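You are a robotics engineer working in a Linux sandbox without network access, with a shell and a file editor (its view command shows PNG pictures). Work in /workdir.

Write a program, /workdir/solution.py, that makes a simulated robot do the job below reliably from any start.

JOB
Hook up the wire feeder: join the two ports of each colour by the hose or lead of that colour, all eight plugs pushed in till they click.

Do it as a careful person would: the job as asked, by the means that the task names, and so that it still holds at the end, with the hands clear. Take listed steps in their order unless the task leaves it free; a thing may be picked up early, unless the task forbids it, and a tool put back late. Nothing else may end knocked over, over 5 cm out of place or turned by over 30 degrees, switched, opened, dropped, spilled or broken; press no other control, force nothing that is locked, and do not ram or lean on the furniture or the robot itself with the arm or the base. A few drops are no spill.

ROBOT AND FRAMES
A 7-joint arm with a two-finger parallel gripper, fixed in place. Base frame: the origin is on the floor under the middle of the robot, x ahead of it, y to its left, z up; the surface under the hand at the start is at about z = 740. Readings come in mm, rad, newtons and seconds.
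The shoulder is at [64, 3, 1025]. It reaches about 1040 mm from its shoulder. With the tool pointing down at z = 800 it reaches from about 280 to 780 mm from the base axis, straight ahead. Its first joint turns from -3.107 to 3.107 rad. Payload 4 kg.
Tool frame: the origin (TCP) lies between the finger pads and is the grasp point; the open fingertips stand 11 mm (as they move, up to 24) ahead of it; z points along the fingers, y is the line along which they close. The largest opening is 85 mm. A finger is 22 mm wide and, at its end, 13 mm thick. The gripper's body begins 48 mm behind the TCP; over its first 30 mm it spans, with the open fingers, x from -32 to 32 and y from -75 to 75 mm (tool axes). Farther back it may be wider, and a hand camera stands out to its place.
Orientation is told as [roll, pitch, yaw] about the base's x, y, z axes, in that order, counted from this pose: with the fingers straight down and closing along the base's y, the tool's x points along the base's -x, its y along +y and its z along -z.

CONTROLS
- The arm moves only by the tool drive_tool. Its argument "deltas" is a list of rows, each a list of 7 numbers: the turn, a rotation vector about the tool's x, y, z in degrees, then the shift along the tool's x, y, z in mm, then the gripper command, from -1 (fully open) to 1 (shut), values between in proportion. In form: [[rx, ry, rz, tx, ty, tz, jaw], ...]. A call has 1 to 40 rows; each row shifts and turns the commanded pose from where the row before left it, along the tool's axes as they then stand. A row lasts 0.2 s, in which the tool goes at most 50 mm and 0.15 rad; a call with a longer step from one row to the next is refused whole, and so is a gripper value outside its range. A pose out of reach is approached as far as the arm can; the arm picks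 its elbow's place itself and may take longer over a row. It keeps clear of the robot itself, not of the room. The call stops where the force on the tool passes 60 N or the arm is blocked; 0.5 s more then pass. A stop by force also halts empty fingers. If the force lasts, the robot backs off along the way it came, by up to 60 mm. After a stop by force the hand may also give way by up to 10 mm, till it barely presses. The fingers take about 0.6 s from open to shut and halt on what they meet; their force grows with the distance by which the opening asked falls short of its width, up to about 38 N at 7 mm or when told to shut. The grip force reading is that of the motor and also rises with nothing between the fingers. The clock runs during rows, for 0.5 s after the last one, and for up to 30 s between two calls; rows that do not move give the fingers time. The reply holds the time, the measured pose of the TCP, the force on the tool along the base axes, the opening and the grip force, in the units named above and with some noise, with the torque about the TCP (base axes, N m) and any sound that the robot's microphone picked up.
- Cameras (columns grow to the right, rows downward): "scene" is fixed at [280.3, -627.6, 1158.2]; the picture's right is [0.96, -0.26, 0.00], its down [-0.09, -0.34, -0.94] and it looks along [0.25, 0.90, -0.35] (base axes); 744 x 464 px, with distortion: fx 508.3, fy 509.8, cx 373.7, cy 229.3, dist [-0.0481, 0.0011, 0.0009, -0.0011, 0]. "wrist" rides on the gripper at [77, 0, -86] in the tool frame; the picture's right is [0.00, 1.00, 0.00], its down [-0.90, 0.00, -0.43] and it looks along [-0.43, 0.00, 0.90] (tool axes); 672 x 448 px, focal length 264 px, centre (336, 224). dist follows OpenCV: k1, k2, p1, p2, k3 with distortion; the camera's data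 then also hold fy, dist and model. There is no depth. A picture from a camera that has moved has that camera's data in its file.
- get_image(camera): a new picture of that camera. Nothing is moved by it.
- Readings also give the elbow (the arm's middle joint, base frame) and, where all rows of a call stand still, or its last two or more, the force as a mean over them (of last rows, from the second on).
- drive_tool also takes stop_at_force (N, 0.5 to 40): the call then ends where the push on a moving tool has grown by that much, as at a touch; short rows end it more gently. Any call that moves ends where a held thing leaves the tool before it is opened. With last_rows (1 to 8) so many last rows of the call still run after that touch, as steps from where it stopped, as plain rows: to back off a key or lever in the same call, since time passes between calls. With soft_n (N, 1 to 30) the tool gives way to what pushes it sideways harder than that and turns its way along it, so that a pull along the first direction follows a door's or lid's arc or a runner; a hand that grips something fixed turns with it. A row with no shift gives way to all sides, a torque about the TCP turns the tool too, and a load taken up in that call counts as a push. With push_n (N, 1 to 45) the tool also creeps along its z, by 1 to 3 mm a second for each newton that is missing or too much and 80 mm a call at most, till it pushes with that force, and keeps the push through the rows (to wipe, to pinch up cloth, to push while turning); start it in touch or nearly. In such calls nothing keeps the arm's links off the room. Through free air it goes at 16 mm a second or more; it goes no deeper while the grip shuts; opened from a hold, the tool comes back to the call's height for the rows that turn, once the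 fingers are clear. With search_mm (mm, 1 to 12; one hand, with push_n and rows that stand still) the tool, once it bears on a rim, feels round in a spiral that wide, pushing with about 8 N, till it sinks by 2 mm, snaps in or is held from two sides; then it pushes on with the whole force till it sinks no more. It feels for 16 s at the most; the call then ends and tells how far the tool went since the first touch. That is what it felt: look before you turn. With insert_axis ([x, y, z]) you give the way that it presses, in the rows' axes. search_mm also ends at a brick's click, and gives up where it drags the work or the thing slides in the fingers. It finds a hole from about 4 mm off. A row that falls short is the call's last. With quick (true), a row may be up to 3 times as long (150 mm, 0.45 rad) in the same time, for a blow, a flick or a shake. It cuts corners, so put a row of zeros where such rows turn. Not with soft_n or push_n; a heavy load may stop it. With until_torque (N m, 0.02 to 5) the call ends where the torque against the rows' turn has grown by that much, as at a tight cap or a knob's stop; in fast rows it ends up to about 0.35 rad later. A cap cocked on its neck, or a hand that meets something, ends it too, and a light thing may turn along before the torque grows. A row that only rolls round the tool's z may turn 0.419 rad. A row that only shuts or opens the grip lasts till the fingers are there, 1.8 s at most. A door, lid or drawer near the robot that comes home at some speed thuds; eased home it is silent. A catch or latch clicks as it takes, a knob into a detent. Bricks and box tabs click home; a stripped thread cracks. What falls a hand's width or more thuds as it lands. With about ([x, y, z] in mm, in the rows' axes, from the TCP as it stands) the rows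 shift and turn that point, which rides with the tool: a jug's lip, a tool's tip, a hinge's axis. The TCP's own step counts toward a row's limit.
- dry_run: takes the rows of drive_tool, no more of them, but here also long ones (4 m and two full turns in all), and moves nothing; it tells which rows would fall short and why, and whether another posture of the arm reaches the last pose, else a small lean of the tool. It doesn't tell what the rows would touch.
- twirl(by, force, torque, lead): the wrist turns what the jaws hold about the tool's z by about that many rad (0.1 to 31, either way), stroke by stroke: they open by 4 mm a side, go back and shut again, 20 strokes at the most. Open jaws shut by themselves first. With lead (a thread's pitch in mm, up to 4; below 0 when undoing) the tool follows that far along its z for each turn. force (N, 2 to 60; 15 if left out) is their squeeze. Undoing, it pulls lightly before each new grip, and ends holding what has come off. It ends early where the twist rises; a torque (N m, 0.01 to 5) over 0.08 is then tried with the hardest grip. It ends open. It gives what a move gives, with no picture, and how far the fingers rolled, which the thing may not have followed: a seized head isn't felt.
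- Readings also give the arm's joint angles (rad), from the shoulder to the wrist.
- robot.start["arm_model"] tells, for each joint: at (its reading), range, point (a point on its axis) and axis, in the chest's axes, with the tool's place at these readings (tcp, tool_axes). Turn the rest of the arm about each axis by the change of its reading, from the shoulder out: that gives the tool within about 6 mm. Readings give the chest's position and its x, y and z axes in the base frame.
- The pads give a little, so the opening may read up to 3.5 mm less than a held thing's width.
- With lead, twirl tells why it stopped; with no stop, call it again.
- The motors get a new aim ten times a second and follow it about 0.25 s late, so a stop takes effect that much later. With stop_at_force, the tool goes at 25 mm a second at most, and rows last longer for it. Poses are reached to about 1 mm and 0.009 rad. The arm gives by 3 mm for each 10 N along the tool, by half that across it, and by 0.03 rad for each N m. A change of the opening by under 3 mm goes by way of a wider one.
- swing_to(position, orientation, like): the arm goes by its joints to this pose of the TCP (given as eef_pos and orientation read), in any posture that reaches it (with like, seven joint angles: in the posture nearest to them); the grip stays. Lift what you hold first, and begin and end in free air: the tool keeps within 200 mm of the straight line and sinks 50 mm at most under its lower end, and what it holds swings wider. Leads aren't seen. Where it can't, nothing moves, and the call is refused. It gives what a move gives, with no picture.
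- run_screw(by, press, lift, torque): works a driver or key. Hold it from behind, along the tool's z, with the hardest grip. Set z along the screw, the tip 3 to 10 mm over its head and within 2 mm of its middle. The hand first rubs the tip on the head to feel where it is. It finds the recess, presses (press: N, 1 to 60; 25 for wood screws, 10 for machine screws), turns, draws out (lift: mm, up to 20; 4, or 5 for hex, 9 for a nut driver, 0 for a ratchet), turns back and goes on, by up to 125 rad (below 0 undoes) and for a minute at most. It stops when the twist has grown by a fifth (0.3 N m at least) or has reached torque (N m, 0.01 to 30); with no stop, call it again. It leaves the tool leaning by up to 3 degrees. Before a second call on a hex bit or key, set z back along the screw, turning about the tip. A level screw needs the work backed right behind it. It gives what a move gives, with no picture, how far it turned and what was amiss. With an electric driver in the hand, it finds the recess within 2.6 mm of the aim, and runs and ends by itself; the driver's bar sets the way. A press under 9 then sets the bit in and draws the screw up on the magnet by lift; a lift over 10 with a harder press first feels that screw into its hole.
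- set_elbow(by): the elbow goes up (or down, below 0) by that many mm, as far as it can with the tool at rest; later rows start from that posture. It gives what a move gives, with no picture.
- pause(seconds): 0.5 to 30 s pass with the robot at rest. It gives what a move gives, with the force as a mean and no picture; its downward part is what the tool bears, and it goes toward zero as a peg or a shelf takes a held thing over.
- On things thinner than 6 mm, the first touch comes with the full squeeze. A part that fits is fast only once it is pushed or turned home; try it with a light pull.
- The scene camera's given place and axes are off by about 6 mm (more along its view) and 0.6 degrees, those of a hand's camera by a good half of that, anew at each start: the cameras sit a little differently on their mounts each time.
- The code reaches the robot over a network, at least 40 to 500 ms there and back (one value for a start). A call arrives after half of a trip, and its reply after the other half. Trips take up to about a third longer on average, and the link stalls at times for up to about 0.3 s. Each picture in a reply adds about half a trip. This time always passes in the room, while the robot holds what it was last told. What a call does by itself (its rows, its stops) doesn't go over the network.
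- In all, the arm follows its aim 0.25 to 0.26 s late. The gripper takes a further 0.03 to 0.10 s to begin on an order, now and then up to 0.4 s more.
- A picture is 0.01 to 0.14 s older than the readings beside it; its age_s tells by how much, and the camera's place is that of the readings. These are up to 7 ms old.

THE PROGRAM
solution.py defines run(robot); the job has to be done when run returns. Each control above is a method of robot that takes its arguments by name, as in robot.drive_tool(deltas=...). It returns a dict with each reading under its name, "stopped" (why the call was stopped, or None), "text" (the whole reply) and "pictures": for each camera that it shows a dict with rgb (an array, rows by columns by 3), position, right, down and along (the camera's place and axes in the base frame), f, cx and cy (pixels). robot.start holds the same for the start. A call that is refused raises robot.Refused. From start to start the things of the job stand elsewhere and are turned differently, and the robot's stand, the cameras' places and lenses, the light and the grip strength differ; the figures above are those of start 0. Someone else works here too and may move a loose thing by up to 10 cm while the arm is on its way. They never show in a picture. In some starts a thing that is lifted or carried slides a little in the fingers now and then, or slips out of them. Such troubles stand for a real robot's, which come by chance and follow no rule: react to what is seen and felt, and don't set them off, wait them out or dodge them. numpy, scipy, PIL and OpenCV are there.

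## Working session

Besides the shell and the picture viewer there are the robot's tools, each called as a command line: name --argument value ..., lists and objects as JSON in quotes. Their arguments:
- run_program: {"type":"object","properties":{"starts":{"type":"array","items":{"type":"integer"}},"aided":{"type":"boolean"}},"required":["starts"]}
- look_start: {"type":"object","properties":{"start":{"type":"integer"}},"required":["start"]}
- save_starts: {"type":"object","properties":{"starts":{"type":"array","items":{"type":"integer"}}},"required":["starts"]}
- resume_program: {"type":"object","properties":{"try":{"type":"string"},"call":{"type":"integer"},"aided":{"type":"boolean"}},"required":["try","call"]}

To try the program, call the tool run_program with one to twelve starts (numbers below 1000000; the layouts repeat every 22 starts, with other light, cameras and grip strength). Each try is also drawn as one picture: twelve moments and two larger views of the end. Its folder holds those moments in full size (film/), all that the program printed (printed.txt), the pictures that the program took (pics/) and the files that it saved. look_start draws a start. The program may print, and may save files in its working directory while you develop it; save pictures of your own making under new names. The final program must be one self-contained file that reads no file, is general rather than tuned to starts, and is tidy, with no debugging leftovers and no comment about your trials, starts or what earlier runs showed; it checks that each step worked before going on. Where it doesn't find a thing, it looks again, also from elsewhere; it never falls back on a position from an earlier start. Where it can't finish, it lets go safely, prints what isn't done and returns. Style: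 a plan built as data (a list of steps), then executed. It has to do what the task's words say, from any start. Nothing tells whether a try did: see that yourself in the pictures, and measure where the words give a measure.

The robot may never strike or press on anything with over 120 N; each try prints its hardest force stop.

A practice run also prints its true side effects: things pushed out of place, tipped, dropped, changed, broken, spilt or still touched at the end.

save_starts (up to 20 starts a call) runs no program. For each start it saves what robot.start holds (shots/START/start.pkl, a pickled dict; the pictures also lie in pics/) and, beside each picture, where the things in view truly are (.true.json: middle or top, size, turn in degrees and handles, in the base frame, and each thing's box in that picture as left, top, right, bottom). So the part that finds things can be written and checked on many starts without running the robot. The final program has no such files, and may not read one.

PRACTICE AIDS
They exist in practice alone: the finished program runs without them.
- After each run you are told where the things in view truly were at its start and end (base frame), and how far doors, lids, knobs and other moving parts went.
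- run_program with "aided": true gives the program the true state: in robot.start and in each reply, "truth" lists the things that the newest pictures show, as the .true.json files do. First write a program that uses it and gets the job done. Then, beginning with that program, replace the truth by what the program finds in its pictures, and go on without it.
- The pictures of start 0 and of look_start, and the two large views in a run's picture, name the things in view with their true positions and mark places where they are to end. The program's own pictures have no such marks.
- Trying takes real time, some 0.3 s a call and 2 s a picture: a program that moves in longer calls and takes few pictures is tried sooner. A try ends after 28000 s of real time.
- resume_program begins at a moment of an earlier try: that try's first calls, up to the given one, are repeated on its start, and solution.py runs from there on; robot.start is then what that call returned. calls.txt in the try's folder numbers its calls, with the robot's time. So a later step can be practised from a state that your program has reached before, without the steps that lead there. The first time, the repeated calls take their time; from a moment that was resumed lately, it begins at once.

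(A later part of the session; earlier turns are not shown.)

```bash
cd /workdir; cat src/60_job.py src/70_plan.py
```

```text
# ----------------------------------------------------------------------------------- the job

# Where the hand camera stands to look: s, d, height over the bench, yaw from the panel's, tilt.
PORT_VIEWS = ((-170, 190, 190, 0, 27), (-60, 170, 160, -35, 27), (-230, 150, 140, 35, 30), (-20, 120, 190, 0, 5),
              (-30, 160, 160, 35, 27), (200, 160, 160, -35, 27), (170, 130, 140, 0, 22))
BENCH_VIEWS = tuple((s, 200, 320, 0, -8) for s in (-340, -150, 40, 230))
OUTER_VIEWS = ((420, 170, 300, 20, -8), (130, 270, 300, 0, -15), (-250, 270, 300, 0, -15), (-520, 170, 300, -20, -8))
SEAT_VIEWS = tuple((s, 165, 200, 0, 17) for s in (-195, -60, 60, 195))
CAMERA_AT = np.array([77.0, 0.0, -86.0])

CARRY_HEIGHT = 65.0
DEEP_GRIP = 19.5
SNAG = 8.0
MOVES_PER_TRY = 5


class Job:
    """The steps of the job, and what the robot knows so far."""

    def __init__(self, robot):
        self.robot, self.arm = robot, Arm(robot)
        self.mount = np.zeros(7)
        self.panel = self.planner = self.held = None
        self.views, self.tried = [], []
        self.searches = 0

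    # Looking and getting about.

    def look(self):
        return View(self.robot.get_image(camera="wrist")["pictures"]["wrist"], self.mount, self.arm.opening)

    def look_from(self, s, d, height, yaw, tilt):
        """Looks with the camera at that place before the panel, or as near to it as the arm reaches."""
        pose = Pose(self.panel.place(s, d, self.panel.bench_z + height), self.panel.yaw + yaw, tilt)
        pose = pose.shifted(-pose.axes @ CAMERA_AT)
        while not self.arm.reaches(pose) and distance(pose.at, HOME[0].at) > 50:
            pose = pose.shifted(10 * unit(HOME[0].at - pose.at))
        self.travel(pose)
        return self.look()

    def look_along(self, stations):
        """Looks from a row of stations, beginning at its nearer end."""
        self.rise()
        self.arm.width = WIDE_OPEN
        return [self.look_from(*station) for station in sorted(stations, reverse=bool(self.panel.s(self.arm.at) > 0))]

    def travel(self, goal):
        """Takes the empty hand to a pose, over the leads and clear of the machines."""
        panel, arm = self.panel, self.arm
        start = arm.pose
        lowest = min(start.at[2], goal.at[2])
        if lowest > panel.bench_z + 70 and all(panel.clearance(start.towards(goal, share), arm.width) > 12
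                                               for share in np.linspace(0, 1, 12)):
            return arm.go(goal)
        way = []
        for pose in (start, goal):
            over = pose._replace(at=at_height(pose.at, max(pose.at[2], panel.bench_z + 130)))
            out = over.shifted(-max(0.0, 120 - panel.d(over.at)) * panel.inward)
            while not arm.reaches(out._replace(yaw=arm.wound(out.at, out.yaw))) and distance(out.at, HOME[0].at) > 250:
                out = out.shifted(10 * unit((HOME[0].at - out.at) * [1, 1, 0]))
            way.append((over if arm.reaches(over) else out, out))
        return arm.go(way[0][0], way[0][1], way[1][1], way[1][0], goal)

    def rise(self):
        """Lifts the hand straight out of what is on the bench, and away from the panel."""
        arm, panel = self.arm, self.panel
        if arm.at[2] < panel.bench_z + 125 or panel.d(arm.at) < 80:
            up = arm.pose._replace(at=at_height(arm.at, max(arm.at[2], panel.bench_z + 100)))
            out = up.shifted(35 * UP - max(0.0, 100 - panel.d(up.at)) * panel.inward)
            arm.move(up, step=25)
            arm.move(out)

    def survey(self):
        """Charts the bench anew, unless nothing has been touched since the last time."""
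        if self.planner is None:
            if not self.arm.turned_over:
                self.park()
                self.turn_wrist_over()
            self.views = []
            self.chart_from(BENCH_VIEWS)
        return self.planner

    def chart_from(self, stations):
        self.views += self.look_along(stations)
        for port in self.panel.ports:
            if port.taken and not shows_plug(self.views, self.panel, port):
                print("A %s plug has come out of its port." % port.colour)
                port.taken = False
        self.planner = Planner(self.arm, Chart(self.panel, self.views), self.tried)

    # Gripping and carrying.

    def come_down(self, grip):
        """Lowers the fingers to a grip till they touch. Gives how far above the bench they stopped."""
        arm, pose = self.arm, grip.pose
        self.planner = None
        arm.go(pose.shifted(32 * UP), step=25)
        arm.settle(pose.shifted(32 * UP))
        if arm.move(pose.shifted(9 * UP), step=5, guard=4):
            arm.move(pose.shifted(-6 * UP), step=1.5, guard=2.5)
        return arm.at[2] - pose.at[2]

    def close(self):
        """Shuts the fingers on the bench, with room under them for their swing."""
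        arm = self.arm
        swing = fingertip(0.0) - fingertip(arm.width)
        if swing > 1.0:
            arm.go(arm.pose.shifted(-swing * arm.axes[:, 2]))
        arm.grip(0.0)

    def measure(self, plug):
        """Looks at a loose plug from one side and then from above. Gives it, and a grip on it."""
        arm, planner = self.arm, self.planner
        grip = planner.plug_grip(plug)[0]
        sides = [grip.pose.shifted(HOVER + 40 * UP + side * 70 * heading(plug.yaw + 90)) for side in (-1, 1)]
        arm.width = grip.width
        self.travel(max(sides, key=lambda pose: (self.panel.clearance(pose, grip.width) > 10,
                                                 -distance(pose.at, arm.shoulder))))
        views, spread, lying = [], np.array([8.0, 8.0, 4.0, 12.0, 8.0]), planner.chart.z
        for least in (0.5, 0.6):
            if views:
                arm.go(grip.pose.shifted(HOVER))
            views.append(self.look())
            guess = plug._replace(at=at_height(plug.at, lying), pitch=0.0)
            plug, share = fit_plug(views, guess, spread, [0, 0, plug.at[2] - lying, 0, plug.pitch])
            grip = planner.plug_grip(plug._replace(at=at_height(plug.at, max(plug.at[2], lying))))[0]
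            if share < least or not grip or not planner.winds_true(plug):
                raise Trouble("the %s plug does not lie as it was charted" % plug.colour)
            arm.width = grip.width
        if plug.at[2] < lying + 1.5 and abs(plug.pitch) < 3.5:
            plug = plug._replace(at=at_height(plug.at, lying), pitch=0.0)
        return plug, grip

    def hold(self, plug):
        """Shuts the fingers on a plug and lifts it off the bench."""
        arm = self.arm
        self.close()
        self.held = Plug(plug.colour, (plug.at - arm.at) @ arm.axes * [1, 0, 1], 0.0, plug.pitch - arm.tilt)
        if abs(arm.opening - 2 * BARREL_RADIUS) > 2.0:
            raise Trouble("the fingers do not hold the %s plug by its barrel" % plug.colour)
        self.carry(arm.pose.shifted(12 * UP))

    def take(self, plug):
        """Picks up a plug. If another hose keeps the fingers from going deep, it is set down and gripped anew."""
        arm, planner = self.arm, self.planner
        plug, grip = self.measure(plug)
        if self.come_down(grip) > 9 + plug.at[2] - planner.chart.z:
            raise Trouble("something is under the fingers beside the %s plug" % plug.colour)
        self.hold(plug)
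        if self.held.at[2] > DEEP_GRIP:
            by = planner.bare_place(plug.colour, grip)
            if by is None:
                raise Trouble("there is no room to set down the %s plug" % plug.colour)
            there = arm.pose.shifted(by)
            self.carry(there, there.shifted((planner.chart.z - self.in_hand().at[2]) * UP))
            plug = self.in_hand()._replace(pitch=0.0)
            arm.grip(2 * BARREL_RADIUS + 4)
            arm.move(arm.pose.shifted(-14 * UP), step=1.5, guard=2.5)
            self.hold(plug)

    def in_hand(self):
        """The held plug in the base frame. It is kept in the tool's axes, with its pitch less the tool's tilt."""
        arm, held = self.arm, self.held
        return Plug(held.colour, arm.at + arm.axes @ held.at, arm.yaw, held.pitch + arm.tilt)

    def check_grip(self):
        """Looks at how the plug sits in the fingers now, for it may have slid."""
        arm, view, guess = self.arm, self.look(), self.in_hand()
        spread = np.array([4.0, 0.5, 1.5, 1.5, 12.0])
        fits = [fit_plug([view], guess, spread)]
        if fits[0][1] < 0.8:
            fits += [fit_plug([view], guess, spread, [x, 0, 0, 0, pitch]) for x in (-5, 5) for pitch in (-20, 0, 20)]
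        plug, share = max(fits, key=lambda fit: fit[1])
        if share < 0.55 or abs(arm.opening - 2 * BARREL_RADIUS) > 2.0:
            raise Trouble("the %s plug does not sit well in the fingers" % guess.colour)
        self.held = Plug(plug.colour, (plug.at - arm.at) @ arm.axes * [1, 0, 1], 0.0, plug.pitch - arm.tilt)

    def holding(self, at, yaw):
        """The pose that has the held plug at a place, as level as the hand may lean."""
        pose = Pose(at, yaw, float(np.clip(-self.held.pitch, 2.0, 36.0)))
        return pose.shifted(-pose.axes @ self.held.at)

    def carry(self, *way):
        self.arm.go(*way, step=5.0, turn=3.0, guard=SNAG)

    def let_go(self):
        """Sets down whatever the fingers hold, opens them and lifts them clear."""
        arm, panel = self.arm, self.panel
        self.held = self.planner = None
        if panel is None:
            return
        if arm.width == 0.0 and arm.opening > 2.5:
            if arm.at[2] > panel.bench_z + 45 and panel.d(arm.at) < 90:
                arm.move(arm.pose.shifted((panel.d(arm.at) - 90) * panel.inward), step=5, guard=SNAG)
            arm.move(arm.pose._replace(at=at_height(arm.at, panel.bench_z + 20)), step=4, guard=3)
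            arm.grip(PLUG_OPENING)
        self.rise()

    # The moves.

    def ease(self):
        """Gives way to the force on the hand, by as much as the arm is sprung."""
        if np.linalg.norm(self.arm.force) > 5:
            self.arm.move(self.arm.pose.shifted(0.12 * self.arm.force))

    def push_home(self, port):
        """Pushes the held plug into a port. Tells whether it has latched."""
        arm, inward = self.arm, self.panel.inward
        seat = self.holding(port.at - SEATED_D * inward, self.panel.yaw)
        if abs(self.held.pitch + seat.tilt) > 6:
            raise Trouble("the %s plug is askew in the fingers" % port.colour)

        def short():
            return (seat.at - arm.at) @ inward

        if short() > 20:
            self.carry(seat.shifted(-25 * inward))
            arm.settle(seat.shifted(-25 * inward))
        arm.move(seat.shifted(5 * inward), step=2.0, guard=6)
        if not arm.clicked and short() > 10:
            arm.note(self.robot.drive_tool(deltas=arm.still(3), push_n=20, search_mm=4,
                                           insert_axis=(inward @ arm.axes).tolist()))
        if not arm.clicked and short() < 10:
            arm.move(arm.pose.shifted(14 * inward), step=1.5, guard=22)
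        if arm.clicked and short() < 4:
            return True
        self.ease()
        if short() < 4 and not arm.move(arm.pose.shifted(-5 * inward), step=0.8, guard=7):
            return True
        arm.move(arm.pose.shifted((short() - 34) * inward), step=4, guard=15)
        return False

    def insert(self, port):
        """Latches the held plug in a port, and lets go of it."""
        for _ in range(3):
            self.check_grip()
            if self.push_home(port):
                break
        else:
            raise Trouble("the %s plug does not go in" % port.colour)
        port.taken, self.held = True, None
        self.ease()
        self.arm.grip(PLUG_OPENING)
        self.rise()

    def plug_in(self, plug, port):
        """Takes a plug to a port. It is turned late, so that the other end of its lead is not swung far out."""
        arm, panel = self.arm, self.panel
        self.take(plug)
        over = panel.place(panel.s(port.at), 75, panel.bench_z + CARRY_HEIGHT)
        self.carry(self.holding(at_height(self.in_hand().at, over[2]), arm.yaw),
                   self.holding(over - 10 * panel.inward, panel.yaw + np.clip(arm.yaw - panel.yaw, -65, 65)),
                   self.holding(over + 10 * panel.inward, panel.yaw),
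                   self.holding(port.at - 55 * panel.inward, panel.yaw))
        self.insert(port)

    def shift(self, colour, spot, grip, there):
        """Takes a hose between the fingers, carries it to another place and lays it down."""
        arm, panel = self.arm, self.panel
        lift = (35.0 if self.planner.chart.plugs[colour] else 95.0) * UP
        arm.width = grip.width
        self.travel(grip.pose.shifted(HOVER))
        spots = Chart(panel, [self.look()]).spots(colour)
        near = min(spots, key=lambda other: distance(other.at, spot.at), default=None)
        if near is None or distance(near.at, spot.at) > 25:
            raise Trouble("the %s hose does not lie as it was charted" % colour)
        across = heading(grip.pose.yaw + 90)
        self.come_down(grip._replace(pose=grip.pose.shifted((near.at - spot.at) @ across * across)))
        self.close()
        if not 2.5 < arm.opening < 10:
            raise Trouble("the fingers do not hold the %s hose" % colour)
        seated = panel.ports_of(colour, [True])
        slack = 0.2 * lift[2] * unit((seated[0].at - arm.at) * [1, 1, 0]) if seated else 0.0
        self.carry(arm.pose.shifted(lift + slack), there.shifted(lift), there.shifted(12 * UP))
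        self.let_go()

    def rake(self, at, grip):
        """Puts the shut fingers behind a lead and draws it out from the panel."""
        arm, panel = self.arm, self.panel
        arm.width = grip.width
        self.travel(grip.pose.shifted(HOVER - 15 * panel.inward))
        if self.come_down(grip) > 5:
            raise Trouble("the fingers have no room behind the lead")
        start = arm.pose.shifted(1.2 * UP)
        self.carry(start, start.shifted(-max(50.0, 95 - panel.d(at)) * panel.inward))
        arm.go(arm.pose.shifted(12 * panel.inward + 10 * UP))
        self.rise()

    def make(self, move):
        self.tried.append(move)
        getattr(self, move.action)(*move.arguments)

    # The steps.

    def turn_wrist_over(self):
        self.arm.swing(*STRAIGHT_WRIST)
        self.arm.swing(*HOME)

    def find_ports(self):
        """Finds the row of ports from afar, then measures it and the camera's mount from near by."""
        views, panel, aside = [], None, 25.0 * self.searches * (-1) ** self.searches
        self.mount, self.searches = np.zeros(7), self.searches + 1
        for azimuth in (25, -15, 65, -55, 105):
            self.arm.go(Pose(at_height(460 * heading(azimuth), BENCH_Z + 270), azimuth - 5.0, 20.0))
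            views.append(self.look())
            panel = row_of(views)
            if panel and len(panel.ports) >= 6:
                break
        if not panel:
            raise Trouble("the ports are not in sight")
        self.panel, mount = panel, self.mount
        views += [self.look_from(s + aside, *rest) for s, *rest in PORT_VIEWS]
        for reaches in ((9.0, 5.0), (7.0, 4.0, 2.5)):
            panel, mount, misfit = calibrate(views, row_of(views), mount, reaches)
        if sorted(port.colour for port in panel.ports) != sorted(2 * COLOURS) or misfit > 0.6:
            raise Trouble("two ports of each colour are not clear in the pictures")
        self.panel, self.mount = panel, mount

    def lead_order(self):
        """Leads with ports between those of another come first; otherwise those that lie nearer to the panel."""
        def rank(colour):
            first, last = (self.panel.ports.index(port) for port in self.panel.ports_of(colour))
            return last - first, self.survey().depth_of(colour)

        return sorted(COLOURS, key=rank)

    def clear_of_panel(self, colour):
        """Draws a lead out from the panel if it has to be, while no plugs stand in the way."""
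        for _ in range(MOVES_PER_TRY):
            planner = self.survey()
            plugs = planner.chart.plugs[colour]
            if not plugs or any(any(planner.grips(plug.at, plug.yaw, PLUG_OPENING)) for plug in plugs):
                return
            move = planner.next_move(colour)
            if not move:
                return
            self.make(move)

    def connect(self, colour, count):
        """Sees to it that so many plugs of a lead are in their ports."""
        for _ in range(MOVES_PER_TRY):
            if len(self.panel.ports_of(colour, [True])) >= count:
                return
            move = self.survey().next_move(colour)
            if not move:
                self.chart_from(OUTER_VIEWS)
                move = self.planner.next_move(colour)
            if not move:
                raise Trouble("there is no place to take hold of the %s lead" % colour)
            self.make(move)
        if len(self.panel.ports_of(colour, [True])) < count:
            raise Trouble("the %s lead does not come to lie where its plug can be gripped" % colour)

    def inspect(self):
        """Looks whether each plug is still fully in, and pushes it home again if it stands proud."""
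        panel, views = self.panel, self.look_along(SEAT_VIEWS)
        for port in panel.ports:
            if port.taken:
                seat, spread = seated_plug(panel, port), np.array([10.0, 0.7, 0.7, 2.0, 2.0])
                fits = [fit_plug([nearest_view(views, seat.at)], seat, spread, [x, 0, 0, 0, 0]) for x in (0, -6, -12)]
                plug, share = max(fits, key=lambda fit: fit[1])
                print("seat", port.colour, shows_plug(views, panel, port), [(round(panel.d(f[0].at) - SEATED_D, 1), round(f[1], 2)) for f in fits])
                port.taken = shows_plug(views, panel, port)

    def park(self):
        self.rise()
        self.travel(HOME[0])


# ---------------------------------------------------------------------------------- the plan

Step = namedtuple("Step", "action arguments tries", defaults=((), 4))
ROUNDS = 3

OPENING = [Step(Job.turn_wrist_over), Step(Job.find_ports)]


def plan(order):
    return ([Step(Job.clear_of_panel, (colour,), 2) for colour in order]
            + [Step(Job.connect, (colour, count)) for colour in order for count in (1, 2)]
            + [Step(Job.inspect)])


def execute(job, steps):
    """Does the steps in their order, each with a few tries. Tells whether they all worked out."""
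    done = True
    for step in steps:
        for _ in range(step.tries):
            try:
                step.action(job, *step.arguments)
                break
            except (Trouble, job.robot.Refused) as trouble:
                print("%s: %s" % (step.action.__name__, trouble))
                job.let_go()
        else:
            done = False
    return done


def run(robot):
    job = Job(robot)
    if not execute(job, OPENING):
        print("Not done: the ports were not found, and no lead is hooked up.")
        return
    steps = plan(job.lead_order())
    for _ in range(ROUNDS):
        execute(job, steps)
        empty = [port.colour for port in job.panel.ports if not port.taken]
        if not empty:
            break
    execute(job, [Step(Job.park)])
    print("Not done: no plug in these ports: %s." % ", ".join(empty) if empty else "All eight plugs are in.")
```

```bash
cd /workdir; cat src/30_panel.py src/40_plug.py src/50_chart.py
```

```text
# --------------------------------------------------------------------------------- the panel

class Port:
    def __init__(self, colour, at):
        self.colour, self.at, self.taken = colour, at, False


class Panel:
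    """The face that holds the ports. Its yaw is the way a plug goes in."""

    def __init__(self, yaw, ports):
        self.yaw, self.inward, self.along = yaw, heading(yaw), heading(yaw + 90)
        self.ports = sorted(ports, key=lambda port: port.at @ self.along)
        self.origin = at_height(np.mean([port.at for port in ports], 0), 0.0)
        self.bench_z = self.ports[0].at[2] - PORT_HEIGHT
        self.ends = (self.s(self.ports[0].at) - 40.0, self.s(self.ports[-1].at) + 40.0)

    def place(self, s, d, z):
        s, d, z = (np.asarray(value, float)[..., None] for value in (s, d, z))
        return self.origin + s * self.along - d * self.inward + z * UP

    def s(self, points):
        return (points - self.origin) @ self.along

    def d(self, points):
        return (self.origin - points) @ self.inward

    def clearance(self, pose, width):
        """How far the hand stays from the port blocks, the machines behind them and the seated plugs."""
        points = pose.at + hand_points(width) @ pose.axes.T
        s, d, height = self.s(points), self.d(points), points[:, 2] - self.bench_z
        beside = np.maximum(self.ends[0] - s, s - self.ends[1])
        gaps = [np.max([beside, d, height - BLOCK_HEIGHT], 0), np.max([beside, d + 20, height - 270], 0)]
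        for port in self.ports:
            radius, length = (10.0, SEATED_D + BOOT_END) if port.taken else (13.0, 3.0)
            gaps.append(np.maximum(np.hypot(s - self.s(port.at), height - PORT_HEIGHT) - radius, d - length))
        return float(np.min(gaps))

    def ports_of(self, colour, taken=(False, True)):
        return [port for port in self.ports if port.colour == colour and port.taken in taken]


def find_rings(view):
    """The ports that a view shows: coloured rings of the right size on a dark ground."""
    rings = []
    for colour, mask in view.masks.items():
        for outline in cv2.findContours(mask.astype(np.uint8), cv2.RETR_EXTERNAL, cv2.CHAIN_APPROX_NONE)[0]:
            hull = cv2.convexHull(outline)
            if len(hull) < 7:
                continue
            centre, sizes, angle = cv2.fitEllipse(hull)
            if not 0 < min(sizes) <= max(sizes) < 300:
                continue
            at = view.cast(centre, (BENCH_Z + PORT_HEIGHT) * UP, UP)
            depth = (at - view.at) @ view.axes[:, 2]
            if not 0.8 < max(sizes) * depth / view.focal / (2 * RING_RADIUS) < 1.35:
                continue
            turns = np.linspace(0, 2 * np.pi, 32, endpoint=False)
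            spokes = np.column_stack([np.cos(turns), np.sin(turns)]) * sizes / 2
            spokes = spokes @ np.array([heading(angle)[:2], heading(angle + 90)[:2]])
            inside, rim = (sample(mask, centre + spokes * share) for share in (0.45, 0.85))
            ground = np.percentile(sample(view.value, centre + spokes * 1.25), 70)
            if (inside.mean() < 0.25 and rim.mean() > 0.55
                    and ground < 0.7 * np.median(sample(view.value, centre + spokes * 0.85))):
                rings.append(Port(colour, at))
    return rings


def row_of(views):
    """The panel that most of the rings in these views line up on, or None."""
    groups = []
    for ring in (ring for view in views for ring in find_rings(view)):
        for group in groups:
            if group[0].colour == ring.colour and np.linalg.norm(group[0].at - ring.at) < 25:
                group.append(ring)
                break
        else:
            groups.append([ring])
    ports = [Port(group[0].colour, np.median([ring.at for ring in group], 0)) for group in groups]
    lines = [[port for port in ports if abs((port.at - a.at) @ np.cross(unit(b.at - a.at), UP)) < 12]
             for a, b in itertools.combinations(ports, 2) if np.linalg.norm(b.at - a.at) > 100]
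    ports = max(lines, key=len, default=[])
    if len(ports) < 4:
        return None
    points = np.array([port.at for port in ports])
    inward = np.cross(np.linalg.svd(points - points.mean(0))[2][0], UP)
    return Panel(yaw_of(inward * np.sign(inward @ points.mean(0))), ports)


def ring_edges(view, panel, port, reach):
    """Pixels on the outer edge of a port's ring; none unless nearly all of it is in view."""
    turns = np.linspace(0, 2 * np.pi, 40, endpoint=False)
    spokes = np.outer(np.cos(turns), panel.along) + np.outer(np.sin(turns), UP)
    pixels = view.project(port.at + RING_RADIUS * spokes)
    tangents = np.roll(pixels, -1, 0) - np.roll(pixels, 1, 0)
    outward = tangents[:, ::-1] * [1, -1] / np.linalg.norm(tangents, axis=1)[:, None]
    outward *= np.sign(np.sum(outward * (pixels - pixels.mean(0))))
    edges, falls = find_edges(view.contrast(port.colour), pixels, outward, reach)
    good = (falls > max(8.0, 0.4 * np.median(falls))) & view.clear(edges)
    return edges[good] if good.mean() > 0.8 else edges[:0]


def calibrate(views, panel, mount, reaches):
    """Fits the ports and the camera's mount together to the rings in all views.

    Gives the panel, the mount and the remaining misfit in pixels.
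    """
    for reach in reaches:
        edges = [[(view, ring_edges(view, panel, port, reach)) for view in views] for port in panel.ports]
        edges = [[(view, pixels) for view, pixels in sightings if len(pixels)] for sightings in edges]
        ports = [port for port, sightings in zip(panel.ports, edges) if sightings]
        if len(ports) < 4:
            raise Trouble("too few ports are in sight")
        panel = Panel(panel.yaw, ports)
        seen = [(view, index, pixels) for index, sightings in enumerate(filter(None, edges))
                for view, pixels in sightings]

        def unpack(values):
            yaw, origin = panel.yaw + values[7], panel.origin + values[8] * panel.inward
            return Panel(yaw, [Port(port.colour, origin + s * heading(yaw + 90) + values[9] * UP)
                               for port, s in zip(panel.ports, values[12:])])

        def misfit(values):
            fitted = unpack(values)
            for view in views:
                view.remount(values[:7])
            parts = [values[:7] / [4, 4, 4, 0.4, 0.4, 0.4, 1.0], values[11:12]]
            for view, index, pixels in seen:
                centre = fitted.ports[index].at
                spokes = view.cast(pixels, centre, fitted.inward) - centre
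                lengths = np.linalg.norm(spokes, axis=1)
                gaps = np.linalg.norm(pixels - view.project(centre + spokes * (values[10] / lengths)[:, None]), axis=1)
                parts.append(gaps * np.sign(lengths - values[10]) - values[11])
            return np.concatenate(parts)

        start = [*mount, 0, 0, panel.ports[0].at[2], RING_RADIUS, 0, *(panel.s(port.at) for port in panel.ports)]
        fit = least_squares(misfit, start, loss="soft_l1", f_scale=0.4, x_scale="jac", max_nfev=30)
        misfit(fit.x)
        panel, mount = unpack(fit.x), fit.x[:7]
    return panel, mount, float(np.median(np.abs(fit.fun)))


# --------------------------------------------------------------------------------- the plugs

class Plug(namedtuple("Plug", "colour at yaw pitch")):
    """A plug. Its nose points along the yaw, and upward by the pitch."""

    @property
    def axes(self):
        return Rotation.from_euler("yz", [-self.pitch, self.yaw], degrees=True).as_matrix()

    def changed(self, by):
        """Shifted along its own axes by the first three values; the last two add to yaw and pitch."""
        return Plug(self.colour, self.at + self.axes @ by[:3], self.yaw + by[3], self.pitch + by[4])


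def plug_outline(view, plug):
    """The points of a plug, in its own axes, where a view sees its colour end; and their normals in the picture."""
    eye = (view.at - plug.at) @ plug.axes
    facing = np.degrees(np.arctan2(eye[2], eye[1]))
    grazing = np.degrees(np.arccos(min(BARREL_RADIUS / np.hypot(*eye[1:]), 1.0)))
    forward, parts = np.array([1.0, 0.0, 0.0]), []

    def spoke(turn):
        return np.roll(heading(facing + turn), 1)

    def arc(x, radius, turns, out, flare=0.0):
        parts.extend((x * forward + radius * spoke(turn), spoke(turn + 90), out * forward + flare * spoke(turn))
                     for turn in turns)

    for turn in (-grazing, grazing):
        parts.extend((x * forward + BARREL_RADIUS * spoke(turn), forward, spoke(turn)) for x in np.linspace(-10, 10, 9))
    arc(BARREL_HALF, BARREL_RADIUS, np.linspace(-50, 50, 9), 1.0)
    arc(-BOOT_END, 3.2, np.linspace(-35, 35, 4), 1.0)
    if eye[0] < -BARREL_HALF - 10:
        arc(-BARREL_HALF, 5.2, np.linspace(-50, 50, 6), -1.0)
        arc(-BARREL_HALF + 0.7, BARREL_RADIUS - 0.3, (-130, -118, -106, 106, 118, 130), -1.0, 1.0)
    else:
        arc(-BARREL_HALF + 0.7, BARREL_RADIUS - 0.3, np.linspace(-50, 50, 9), -1.0)
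    points, tangents, outs = (np.array(column) for column in zip(*parts))
    pixels, ahead, outside = (view.project(plug.at + (points + step) @ plug.axes.T) for step in (0, tangents, outs))
    normals = (ahead - pixels)[:, ::-1] * [1, -1] / np.maximum(distance(ahead, pixels), 1e-6)[:, None]
    return points, normals * np.sign(np.sum(normals * (outside - pixels), 1))[:, None]


def fit_plug(views, guess, spread, start=None):
    """Fits a plug to its outline in the views. The spread tells how far it may be off the guess.

    Gives the plug and the share of the outline that the pictures bear out.
    """
    change = np.zeros(5) if start is None else np.array(start, float)
    for reach, kind in ((7.0, View.chroma), (4.0, View.chroma), (2.5, View.contrast), (2.0, View.contrast)):
        plug, seen, count = guess.changed(change), [], 0
        for view in views:
            points, normals = plug_outline(view, plug)
            pixels = view.project(plug.at + points @ plug.axes.T)
            edges, falls = find_edges(kind(view, plug.colour), pixels, normals, reach)
            good = falls > 6.0
            seen.append((view, points[good], normals[good], edges[good]))
            count += len(points)

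        def misfit(values):
            moved = guess.changed(values)
            axes = moved.axes
            gaps = [np.sum(normals * (edges - view.project(moved.at + points @ axes.T)), 1)
                    for view, points, normals, edges in seen]
            return np.concatenate([0.7 * values / spread, *gaps])

        fit = least_squares(misfit, change, loss="soft_l1", f_scale=0.6, max_nfev=12)
        change = fit.x
    return guess.changed(change), float(np.sum(np.abs(fit.fun[5:]) < 1.2) / count)


def seated_plug(panel, port):
    return Plug(port.colour, port.at - SEATED_D * panel.inward, panel.yaw, 0.0)


def nearest_view(views, at):
    return min((view for view in views if view.clear(view.project(at))), key=lambda view: distance(view.at, at))


def shows_plug(views, panel, port):
    """Tells whether a barrel of a port's colour stands out of it."""
    plug = seated_plug(panel, port)
    view = nearest_view(views, plug.at)
    marks = plug.at + grid((-11, -8, -5), (-4, 0, 4), (BARREL_RADIUS - 1,)) @ plug.axes.T
    return sample(view.masks[port.colour], view.project(marks)).mean() > 0.25


# --------------------------------------------------------------------------------- the bench

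CELL = 1.5
CHART_CORNER = np.array([-720.0, -130.0])
CHART_SIZE = np.array([1440.0, 530.0])

# What a plug looks like from above: groups of points in its own axes, and what its colour on them counts.
PLUG_PATTERN = ((grid(np.linspace(-11, 11, 7), (-6.5, -3, 0, 3, 6.5)), 1.0),
                (grid(np.linspace(-11, 11, 7), (-12.5, 12.5)), -0.7),
                (grid((19, 22, 25), (-6.5, 0, 6.5)), -0.5),
                (grid((-20, -23, -26), (-8, 8)), -0.4),
                (grid((-29, -32, -35, -38), (-1, 1)), 0.5))

Spot = namedtuple("Spot", "at yaw")


class Chart:
    """What lies on the bench, as seen from straight above. Each cell is taken from its steepest view."""

    def __init__(self, panel, views):
        self.panel, self.z = panel, panel.bench_z + BARREL_RADIUS
        s, d = np.meshgrid(*(np.arange(low, low + size, CELL) for low, size in zip(CHART_CORNER, CHART_SIZE)))
        self.points = panel.place(s, d, self.z)
        layers = {name: np.zeros(s.shape, bool) for name in (*COLOURS, "wood")}
        steepest = np.full(s.shape, 0.55)
        for view in views:
            pixels = view.project(self.points)
            steep = (view.at[2] - self.z) / distance(self.points, view.at)
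            at_face = s + (panel.s(view.at) - s) * np.clip(-d / np.maximum(panel.d(view.at) - d, 1.0), 0, 1)
            hidden = (d < 4) & (np.maximum(s, at_face) > panel.ends[0]) & (np.minimum(s, at_face) < panel.ends[1])
            better = (steep > steepest) & view.clear(pixels) & ~hidden
            steepest[better] = steep[better]
            for name, mask in {**view.masks, "wood": view.wood}.items():
                layers[name][better] = sample(mask, pixels[better]) > 0.5
        self.inland = self.find_bench(layers["wood"])
        self.layers = {colour: self.without_specks(layers[colour] & (self.inland > 0)) for colour in COLOURS}
        self.plugs = {colour: self.find_plugs(colour) for colour in COLOURS if colour != "yellow"}
        for plug in sum(self.plugs.values(), []):
            # A brass nose looks yellow.
            self.layers["yellow"] &= ~self.stroke(plug, BARREL_HALF + 6, NOSE_END - 4, BARREL_RADIUS + 3)
        self.plugs["yellow"] = self.find_plugs("yellow")
        self.room = {}

    def cells(self, points):
        return (np.stack([self.panel.s(points), self.panel.d(points)], -1) - CHART_CORNER) / CELL

    def read(self, image, points):
        return sample(image, self.cells(np.atleast_2d(points)))

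    def stroke(self, plug, start, end, radius):
        """The cells near a stretch of a plug's axis."""
        ends = self.cells(plug.at + np.outer([start, end], heading(plug.yaw))).round().astype(int).tolist()
        return cv2.line(np.zeros(self.inland.shape, np.uint8), *map(tuple, ends), 1, int(2 * radius / CELL)) > 0

    @staticmethod
    def thickness(mask):
        """For each cell of a mask, how far it is from the nearest one outside."""
        return CELL * cv2.distanceTransform(mask.astype(np.uint8), cv2.DIST_L2, cv2.DIST_MASK_PRECISE)

    @staticmethod
    def without_specks(mask):
        labels, _ = ndimage.label(mask)
        return mask & (np.bincount(labels.ravel())[labels] * CELL ** 2 > 40)

    def find_bench(self, wood):
        """For each cell, how far it is inside the bench's edge."""
        labels, count = ndimage.label(self.without_specks(ndimage.binary_opening(wood, iterations=2)))
        bench = np.zeros(wood.shape, np.uint8)
        if count:
            joined, _ = ndimage.label(self.thickness(labels == 0) < 14)
            cells = np.argwhere((joined == np.bincount(joined[labels > 0]).argmax()) & (labels > 0))
            cv2.fillConvexPoly(bench, cv2.convexHull(cells[:, ::-1].astype(np.int32)), 1)
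        return self.thickness(bench)

    def find_plugs(self, colour):
        """The loose plugs of a colour, the clearest first."""
        mask = self.layers[colour]
        soft = cv2.GaussianBlur(mask.astype(np.float32), (0, 0), 0.8)
        labels, count = ndimage.label(self.thickness(mask) > 6.6)
        trials = grid(np.arange(-6, 6.1, 1.5), (-1.5, 0, 1.5), np.radians(np.arange(0, 360, 6)))
        found = []
        for label in range(1, count + 1):
            middle = np.argwhere(labels == label).mean(0)[::-1]
            turns = np.exp(1j * trials[:, 2:])
            centres = complex(*middle) + (trials[:, :1] + 1j * trials[:, 1:2]) * turns / CELL
            scores = np.zeros(len(trials))
            for points, weight in PLUG_PATTERN:
                cells = centres + turns * (points @ [1, 1j]) / CELL
                scores += weight * sample(soft, np.stack([cells.real, cells.imag], -1)).mean(1)
            best = scores.argmax()
            s, d = CHART_CORNER + CELL * np.array([centres[best, 0].real, centres[best, 0].imag])
            plug = Plug(colour, self.panel.place(s, d, self.z), self.panel.yaw + 90 + np.degrees(trials[best, 2]), 0.0)
            seated = any(abs(s - self.panel.s(port.at)) < 30 and d < 40 for port in self.panel.ports_of(colour, [True]))
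            if scores[best] > 0.85 and not seated:
                found.append((scores[best], plug))
        found.sort(key=lambda entry: -entry[0])
        return [plug for _, plug in found[:len(self.panel.ports_of(colour, [False]))]]

    def spots(self, colour):
        """Places along the hose of a colour, away from its plugs, with the way it runs there."""
        mask = self.layers[colour]
        thickness = self.thickness(mask)
        hose = self.points[mask]
        spots = []
        for point in self.points[mask & (thickness == ndimage.maximum_filter(thickness, 3))]:
            if (any(distance(point, spot.at) < 10 for spot in spots)
                    or any(distance(point, plug.at) < BOOT_END + 12 for plug in self.plugs[colour])):
                continue
            near = hose[distance(hose, point) < 15]
            _, spreads, axes = np.linalg.svd(near - near.mean(0), full_matrices=False)
            if len(near) > 28 and spreads[0] > 2.2 * spreads[1]:
                spots.append(Spot(at_height(near.mean(0), self.panel.bench_z + HOSE_RADIUS), yaw_of(axes[0])))
        return spots

    def whole_lead(self, colour):
        """The cells of a lead, with its pieces joined where something hides it."""
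        labels, count = ndimage.label(self.layers[colour])
        pieces = [np.argwhere(labels == label)[:, ::-1] for label in range(1, count + 1)]
        lead, joined = self.layers[colour].astype(np.uint8), pieces[:1]
        del pieces[:1]
        while pieces:
            tree = KDTree(np.vstack(joined))
            links = [tree.query(piece) for piece in pieces]
            index = int(np.argmin([lengths.min() for lengths, _ in links]))
            (lengths, others), piece = links[index], pieces.pop(index)
            if CELL * lengths.min() < 130:
                ends = (piece[lengths.argmin()], tree.data[others[lengths.argmin()]])
                cv2.line(lead, *(tuple(map(int, end)) for end in ends), 1, int(2 * HOSE_RADIUS / CELL))
            joined.append(piece)
        return lead > 0

    def gaps(self, colour, points):
        """How far these points stay from the leads of the other colours, and from their plugs alone."""
        if colour not in self.room:
            others = [other for other in COLOURS if other != colour]
            plugs = np.zeros(self.inland.shape, bool)
            for plug in (plug for other in others for plug in self.plugs[other]):
                plugs |= self.stroke(plug, -BOOT_END, NOSE_END - 3, 4.0) | self.stroke(plug, 0, BARREL_HALF, 8.5)
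            leads = np.any([plugs, *(self.whole_lead(other) for other in others)], 0)
            self.room[colour] = (self.thickness(~leads), self.thickness(~plugs))
        return [float(self.read(room, points).min()) for room in self.room[colour]]
```

```bash
cd /workdir; cat src/55_planner.py; cat dev/s.sh; cat build.sh; cat dev/harness.py
```

```text
# -------------------------------------------------------------------- choosing the next move

PLUG_OPENING = 28.0
HOSE_OPENING = 22.0
HOVER = 55.0 * UP
TILTS = (12.0, 22.0, 5.0, 30.0)
RAKE_TILT = 20.0
# Near the panel the hand stands off to one side and opens wider: how far off, and how much wider.
STANCES = ((0.0, 0.0), (17.0, 30.0), (-17.0, 30.0))
# The costs of moves are reckoned in mm of detour.
PERCH_COST = 120.0
LOOSEN_COST = 450.0
RETRY_COST = 200.0

Grip = namedtuple("Grip", "pose width")
Move = namedtuple("Move", "cost action at arguments")


def footprint(grip):
    """The patch of the bench under and between the open fingers."""
    pose, half = grip.pose, grip.width / 2 + 12
    marks = grid((-11, 0, 11), np.linspace(-half, half, 13))
    return pose.at + 18 * pose.axes[:, 2] + marks @ np.array([heading(pose.yaw), heading(pose.yaw + 90)])


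def on_bench(panel, at, yaw, tilt, width):
    """The pose that has a place between the fingers and their tips on the bench."""
    pose = Pose(at, yaw, tilt)
    floor = panel.bench_z + fingertip(width) * np.cos(np.radians(tilt)) + 11 * np.sin(np.radians(tilt))
    return pose.shifted(pose.axes[:, 2] * (floor - at[2]) / pose.axes[2, 2])


class Planner:
    """Chooses grips and moves from a chart of the bench and from the moves that were tried before."""

    def __init__(self, arm, chart, tried):
        self.arm, self.chart, self.panel, self.tried = arm, chart, chart.panel, tried

    def move(self, cost, action, at, *arguments):
        again = sum(move.action == action and distance(move.at, at) < 30 for move in self.tried)
        return Move(cost + RETRY_COST * again, action, at, arguments)

    def next_move(self, colour):
        """The best move toward getting a plug of a lead in, or None."""
        moves = self.takes(colour)
        if all(move.cost > LOOSEN_COST for move in moves):
            moves += self.loosenings(colour)
        return min(moves, key=lambda move: move.cost, default=None)

    # Grips.

    def can_set_down(self, grip, room=2.0):
        return (self.arm.reaches(grip.pose) and self.arm.reaches(grip.pose.shifted(HOVER))
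                and self.panel.clearance(grip.pose, grip.width) > room)

    def grips(self, at, yaw, opening):
        """The grips on something on the bench, with the hand along a yaw, for which it has reach and room."""
        for (aside, wider), tilt in itertools.product(STANCES, TILTS):
            middle, width = at + aside * heading(yaw + 90), opening + wider
            grip = Grip(on_bench(self.panel, middle, self.arm.wound(at, yaw), tilt, width), width)
            if self.can_set_down(grip):
                yield grip

    def free_grip(self, colour, at, yaw, opening):
        """A grip whose fingers come down on the bare bench, or None."""
        return next((grip for grip in self.grips(at, yaw, opening)
                     if self.chart.gaps(colour, footprint(grip))[0] > 2.5), None)

    def plug_grip(self, plug):
        """A grip on a plug, or None; and whether its fingers will perch on another hose."""
        grip = self.free_grip(plug.colour, plug.at, plug.yaw, PLUG_OPENING)
        if grip:
            return grip, False
        return next((grip for grip in self.grips(plug.at, plug.yaw, PLUG_OPENING)
                     if grip.width == PLUG_OPENING and self.chart.gaps(plug.colour, footprint(grip))[1] > 2.5), None), True

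    def bare_place(self, colour, grip):
        """The shortest shift of a grip that has its fingers over the bare bench, or None."""
        seated = self.panel.ports_of(colour, [True])
        steps = np.arange(-80.0, 81.0, 8.0)
        for by in sorted(grid(steps, steps, [0.0]), key=np.linalg.norm):
            there = grip._replace(pose=grip.pose.shifted(by))
            if (all(distance(there.pose.at, port.at) < distance(grip.pose.at, port.at) + 5 for port in seated)
                    and self.chart.gaps(colour, footprint(there))[0] > 10
                    and self.chart.read(self.chart.inland, there.pose.at)[0] > 35 and self.can_set_down(there, 5.0)):
                return by
        return None

    # Taking a plug to its port.

    def resting_place(self, port, side, length, radius=145.0):
        """Where a lead runs, that far from its plug in a port, when it lies curved to one side."""
        turn = min(np.pi / 2, max(0.0, length - BOOT_END) / radius)
        straight = max(0.0, length - BOOT_END - radius * turn)
        s = self.panel.s(port.at) + side * (radius * (1 - np.cos(turn)) + straight)
        at = self.panel.place(s, SEATED_D + BOOT_END + radius * np.sin(turn), self.panel.bench_z + HOSE_RADIUS)
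        return Spot(at, self.panel.yaw + 180 - side * np.degrees(turn))

    def open_side(self, colour):
        """For a lead that is in one port, the way along the panel to its other port."""
        (taken,), (empty,) = (self.panel.ports_of(colour, [state]) for state in (True, False))
        return np.sign(self.panel.s(empty.at) - self.panel.s(taken.at))

    def port_for(self, plug):
        """The port for a plug, and its cost. It is better to pull a lead along than to push it."""
        panel, ports = self.panel, self.panel.ports_of(plug.colour, [False])
        if len(ports) == 1:
            return ports[0], 0.0
        ends = [other.at for other in self.chart.plugs[plug.colour] if other is not plug]
        tail = panel.s(ends[0] if ends else plug.at - LEAD_LENGTH[plug.colour] * heading(plug.yaw))
        side = 1 if tail > panel.s(plug.at) else -1
        port = ports[0] if side > 0 else ports[1]
        rest = panel.s(self.resting_place(port, side, LEAD_LENGTH[plug.colour]).at)
        return port, 0.5 * max(0.0, side * (rest - tail)) + 100 * (panel.ends[0] < rest < panel.ends[1])

    def winds_true(self, plug):
        """Tells whether the wrist can turn a plug to face the panel without putting a loop in its lead."""
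        turn = self.arm.wound(plug.at, plug.yaw) - self.panel.yaw
        if self.panel.ports_of(plug.colour, [True]):
            return -60 < self.open_side(plug.colour) * turn < 190
        return abs(turn) < 170

    def takes(self, colour):
        moves = []
        for plug in self.chart.plugs[colour]:
            (grip, perched), (port, cost) = self.plug_grip(plug), self.port_for(plug)
            if grip and self.winds_true(plug) and self.chart.read(self.chart.inland, plug.at)[0] > 15:
                moves.append(self.move(cost + PERCH_COST * perched, "plug_in", plug.at, plug, port))
        return moves

    def depth_of(self, colour):
        """How far from the panel a lead lies."""
        return np.mean([self.panel.d(spot.at) for spot in self.chart.spots(colour)] or [0.0])

    # Moving a lead so that a plug of it can be taken.

    def loosenings(self, colour):
        def cost(plug):
            return self.port_for(plug)[1] + max(0.0, 3 * (distance(plug.at, self.arm.shoulder) - 750))

        plug = min(self.chart.plugs[colour], key=cost, default=None)
        return self.shifts(colour, plug) + (self.rakes(plug) if plug else [])

    def crowding(self, colour, place):
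        """How bad a place is for a plug: near other leads, the bench's edge or the machines, or out of reach."""
        pose = on_bench(self.panel, place.at, self.arm.wound(place.at, place.yaw), TILTS[0], PLUG_OPENING)
        cost = 4 * max(0.0, 25 - self.chart.gaps(colour, footprint(Grip(pose, PLUG_OPENING)))[0])
        cost += 3 * max(0.0, 75 - self.chart.read(self.chart.inland, place.at)[0])
        cost += 4 * max(0.0, 35 - self.panel.clearance(pose, PLUG_OPENING))
        return cost + 300 * (not self.arm.reaches(pose.shifted(2 * HOVER)))

    def curves(self, port):
        """The radii with which a lead may lie from its port, and their costs; the best first."""
        ends = {radius: self.resting_place(port, self.open_side(port.colour), LEAD_LENGTH[port.colour], radius)
                for radius in np.arange(80.0, 181.0, 20.0)}
        return sorted((self.move(self.crowding(port.colour, end), "plug_in", end.at).cost + 0.2 * abs(radius - 130), radius)
                      for radius, end in ends.items())

    def clearings(self, colour, end):
        """Places for the end of a loose lead, about parallel to the panel, and their costs; the best first."""
        parallel = self.panel.yaw + 90 * np.sign(wrap(end.yaw - self.panel.yaw))
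        turn = wrap(parallel - end.yaw)
        yaw = end.yaw + turn - np.clip(turn, -15, 15)
        places = []
        for along, across in grid(np.arange(-60, 161, 20), np.arange(-120, 121, 15)):
            place = Spot(end.at + along * heading(yaw) + across * heading(yaw + 90), yaw)
            if np.hypot(along, across) > 25:
                places.append((self.crowding(colour, place) + 0.2 * np.hypot(along, across) + max(0.0, -along), place))
        return sorted(places, key=lambda entry: entry[0])[:12]

    def shifts(self, colour, plug):
        """Moves that take a lead by its hose to a better place."""
        panel, seated = self.panel, self.panel.ports_of(colour, [True])
        spots = [spot for spot in self.chart.spots(colour) if self.chart.read(self.chart.inland, spot.at)[0] > 25
                 and all(distance(spot.at, port.at) > 85 for port in seated)]
        if not spots:
            return []
        if plug:
            end = Spot(plug.at, plug.yaw)
        elif seated:
            end = max(spots, key=lambda spot: distance(spot.at, seated[0].at))
        else:
            end = min(spots, key=lambda spot: distance(spot.at, self.arm.shoulder))
        places, moves = self.curves(seated[0]) if seated else self.clearings(colour, end), []
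        for spot in spots:
            goals = [(cost, *(self.curved(seated[0], spot, plug, place) if seated else self.moved(spot, end, place)))
                     for cost, place in places]
            for grip in filter(None, (self.free_grip(colour, spot.at, spot.yaw + half, HOSE_OPENING) for half in (0, 180))):
                for cost, at, turn in goals:
                    there = on_bench(panel, at, grip.pose.yaw + turn, grip.pose.tilt, HOSE_OPENING)
                    if distance(at, spot.at) > 20 and self.can_set_down(Grip(there, HOSE_OPENING), 5.0):
                        cost += LOOSEN_COST + distance(spot.at, end.at) + grip.width
                        moves.append(self.move(cost, "shift", spot.at, colour, spot, grip, there))
                        break
        return moves

    def curved(self, port, spot, plug, radius):
        """Where a spot of a lead goes, and how far it turns, to lie curved from its port with a radius."""
        length = chord = distance(spot.at, port.at) - SEATED_D
        onward = spot.at - port.at
        if plug:
            length = min(LEAD_LENGTH[port.colour] - distance(spot.at, plug.at), 1.3 * chord)
            onward = plug.at - spot.at if distance(spot.at, plug.at) < 150 else onward
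        goal, away = self.resting_place(port, self.open_side(port.colour), length, radius), self.panel.yaw + 180
        yaw = spot.yaw + 180 * (heading(spot.yaw) @ onward < 0)
        return goal.at, wrap(goal.yaw - away) - wrap(yaw - away)

    @staticmethod
    def moved(spot, end, place):
        """Where a spot of a lead goes, and how far it turns, for the lead's end to come to a place."""
        turn = place.yaw - end.yaw
        return place.at + Rotation.from_euler("z", turn, degrees=True).apply(spot.at - end.at), turn

    def rakes(self, plug):
        """Moves that draw a loose lead out from the panel with the shut fingers."""
        panel, moves = self.panel, []
        if panel.d(plug.at) > 60:
            return []
        for at, thickness in [(plug.at, 14.0)] + [(spot.at, 8.0) for spot in self.chart.spots(plug.colour)]:
            for spare in (6.0, 3.0, 0.0):
                behind = at_height(at + (thickness + spare + 11) * panel.inward, panel.bench_z + 4)
                grip = Grip(on_bench(panel, behind, panel.yaw, RAKE_TILT, 0.0), 0.0)
                if panel.d(at) < 70 and self.can_set_down(grip, 1.0):
                    cost = LOOSEN_COST + distance(at, plug.at) + 130 - 5 * spare
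                    moves.append(self.move(cost, "rake", at, at, grip))
                    break
        return moves


#!/bin/bash
# short story of a try
grep '^\[' runs/$1/log.txt | grep -v -e ' fit ' -e come_down -e 'take ->' -e check_grip -e 'push_home -> (True' -e ' is in$' -e 'lead: shift' -e 'lead: rake' | sed 's/chart_from -> //; s/, /,/g; s/\.[0-9]*)/)/g' | cut -c1-190 | head -${2:-60} | tail -n +${3:-1}
#!/bin/bash
cd /workdir
if [ "$1" = final ]; then cat src/*.py > solution.py; else cat src/*.py dev/rec.py dev/harness.py $1 > solution.py; fi
python3 -c "import ast;ast.parse(open('solution.py').read())"; date


# development harness
_run, _print = run, print
def _sd(job, at): 
    P=job.panel; return (round(float(P.s(at))),round(float(P.d(at))),round(float(at[2]),1))
def _truth(T):
    return [Plug(t['name'].split()[0],np.array(t['centre'],float),t['yaw']+90,t['tilt']-90).changed(np.array([-5.5,0,0,0,0])) for t in T or [] if 'plug' in t['name']]
def _err(p,T):
    T=[t for t in _truth(T) if t.colour==p.colour]
    if not T: return None
    t=min(T,key=lambda t:distance(t.at,p.at)); return np.r_[(p.at-t.at)@t.axes,wrap(p.yaw-t.yaw),p.pitch-t.pitch]
def run(robot):
    global print, fit_plug
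    np.set_printoptions(precision=1,suppress=True,linewidth=200)
    rec=Rec(robot); jobs=[]; fits=[]
    def print(*a):
        rec.say('>>',*a)
        if str(a[0]).startswith(('All','Not')): _print(f"[{rec.n}]",*a)
    init=Job.__init__
    def __init__(s,r):
        init(s,r); jobs.append(s)
        if 'RESUME' in globals(): RESUME(s)
    Job.__init__=__init__
    def wrapm(name,before=None,after=None):
        f=getattr(Job,name)
        def g(s,*a):
            if before: rec.say(name,before(s,*a))
            r=f(s,*a)
            if after: 
                t=after(s,r,*a)
                if t: rec.say(name,'->',t)
            return r
        g.__name__=name; setattr(Job,name,g)
    seen=set()
    def sv(s,r,*a):
        r=s.planner.chart
        if id(r) in seen: return
        seen.add(id(r)); rec.keep.append(r)
        rec.chartlog=getattr(rec,'chartlog',[])+[(len(rec.pics),[p.taken for p in s.panel.ports],len(s.views))]
        return ' '.join(c[0]+str([_sd(s,p.at)[:2]+(round(wrap(p.yaw-s.panel.yaw)),) for p in r.plugs[c]]) for c in COLOURS if r.plugs[c] or s.panel.ports_of(c,[False]))
    wrapm('chart_from',after=sv)
    wrapm('plug_in',lambda s,p,port:(p.colour,_sd(s,p.at),'->',_sd(s,port.at)))
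    wrapm('measure',after=lambda s,r,p:(_sd(s,r[0].at),round(r[0].pitch),'tilt',r[1].pose.tilt,'w',r[1].width,'perch',s.planner.plug_grip(r[0])[1]))
    wrapm('hold',after=lambda s,r,p:(s.held.at,round(s.held.pitch,1)))
    wrapm('check_grip',after=lambda s,r:(s.held.at,round(s.held.pitch,1)))
    wrapm('push_home',after=lambda s,r,p:(r,_sd(s,s.in_hand().at)))
    wrapm('come_down',after=lambda s,r,p:f'{r:.1f}')
    wrapm('shift',lambda s,c,spot,g,t:(c,_sd(s,g.pose.at),round(g.pose.yaw-s.panel.yaw),g.width,'->',_sd(s,t.at),round(t.yaw-s.panel.yaw)))
    wrapm('rake',lambda s,at,p:(_sd(s,at),_sd(s,p.pose.at)))
    _fit=fit_plug
    def fit_plug(views,guess,spread,start=None):
        r=_fit(views,guess,spread,start); rec.say('fit',len(views),_sd(jobs[0],r[0].at),round(r[0].pitch,1),round(r[1],2),'err',_err(r[0],rec.truth))
        fits.append((len(rec.pics),len(views),tuple(guess),spread,start)); return r
    try: _run(rec)
    except Exception as e:
        import traceback; rec.say(traceback.format_exc().replace('~','').replace('^','')); _print('EXC',repr(e))
    finally:
        j=jobs[0]; P=j.panel
        rec.save(mount=j.mount,yaw=P and P.yaw,ports=P and [(p.colour,p.at) for p in P.ports],fits=fits,charts=getattr(rec,'chartlog',[]))
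```

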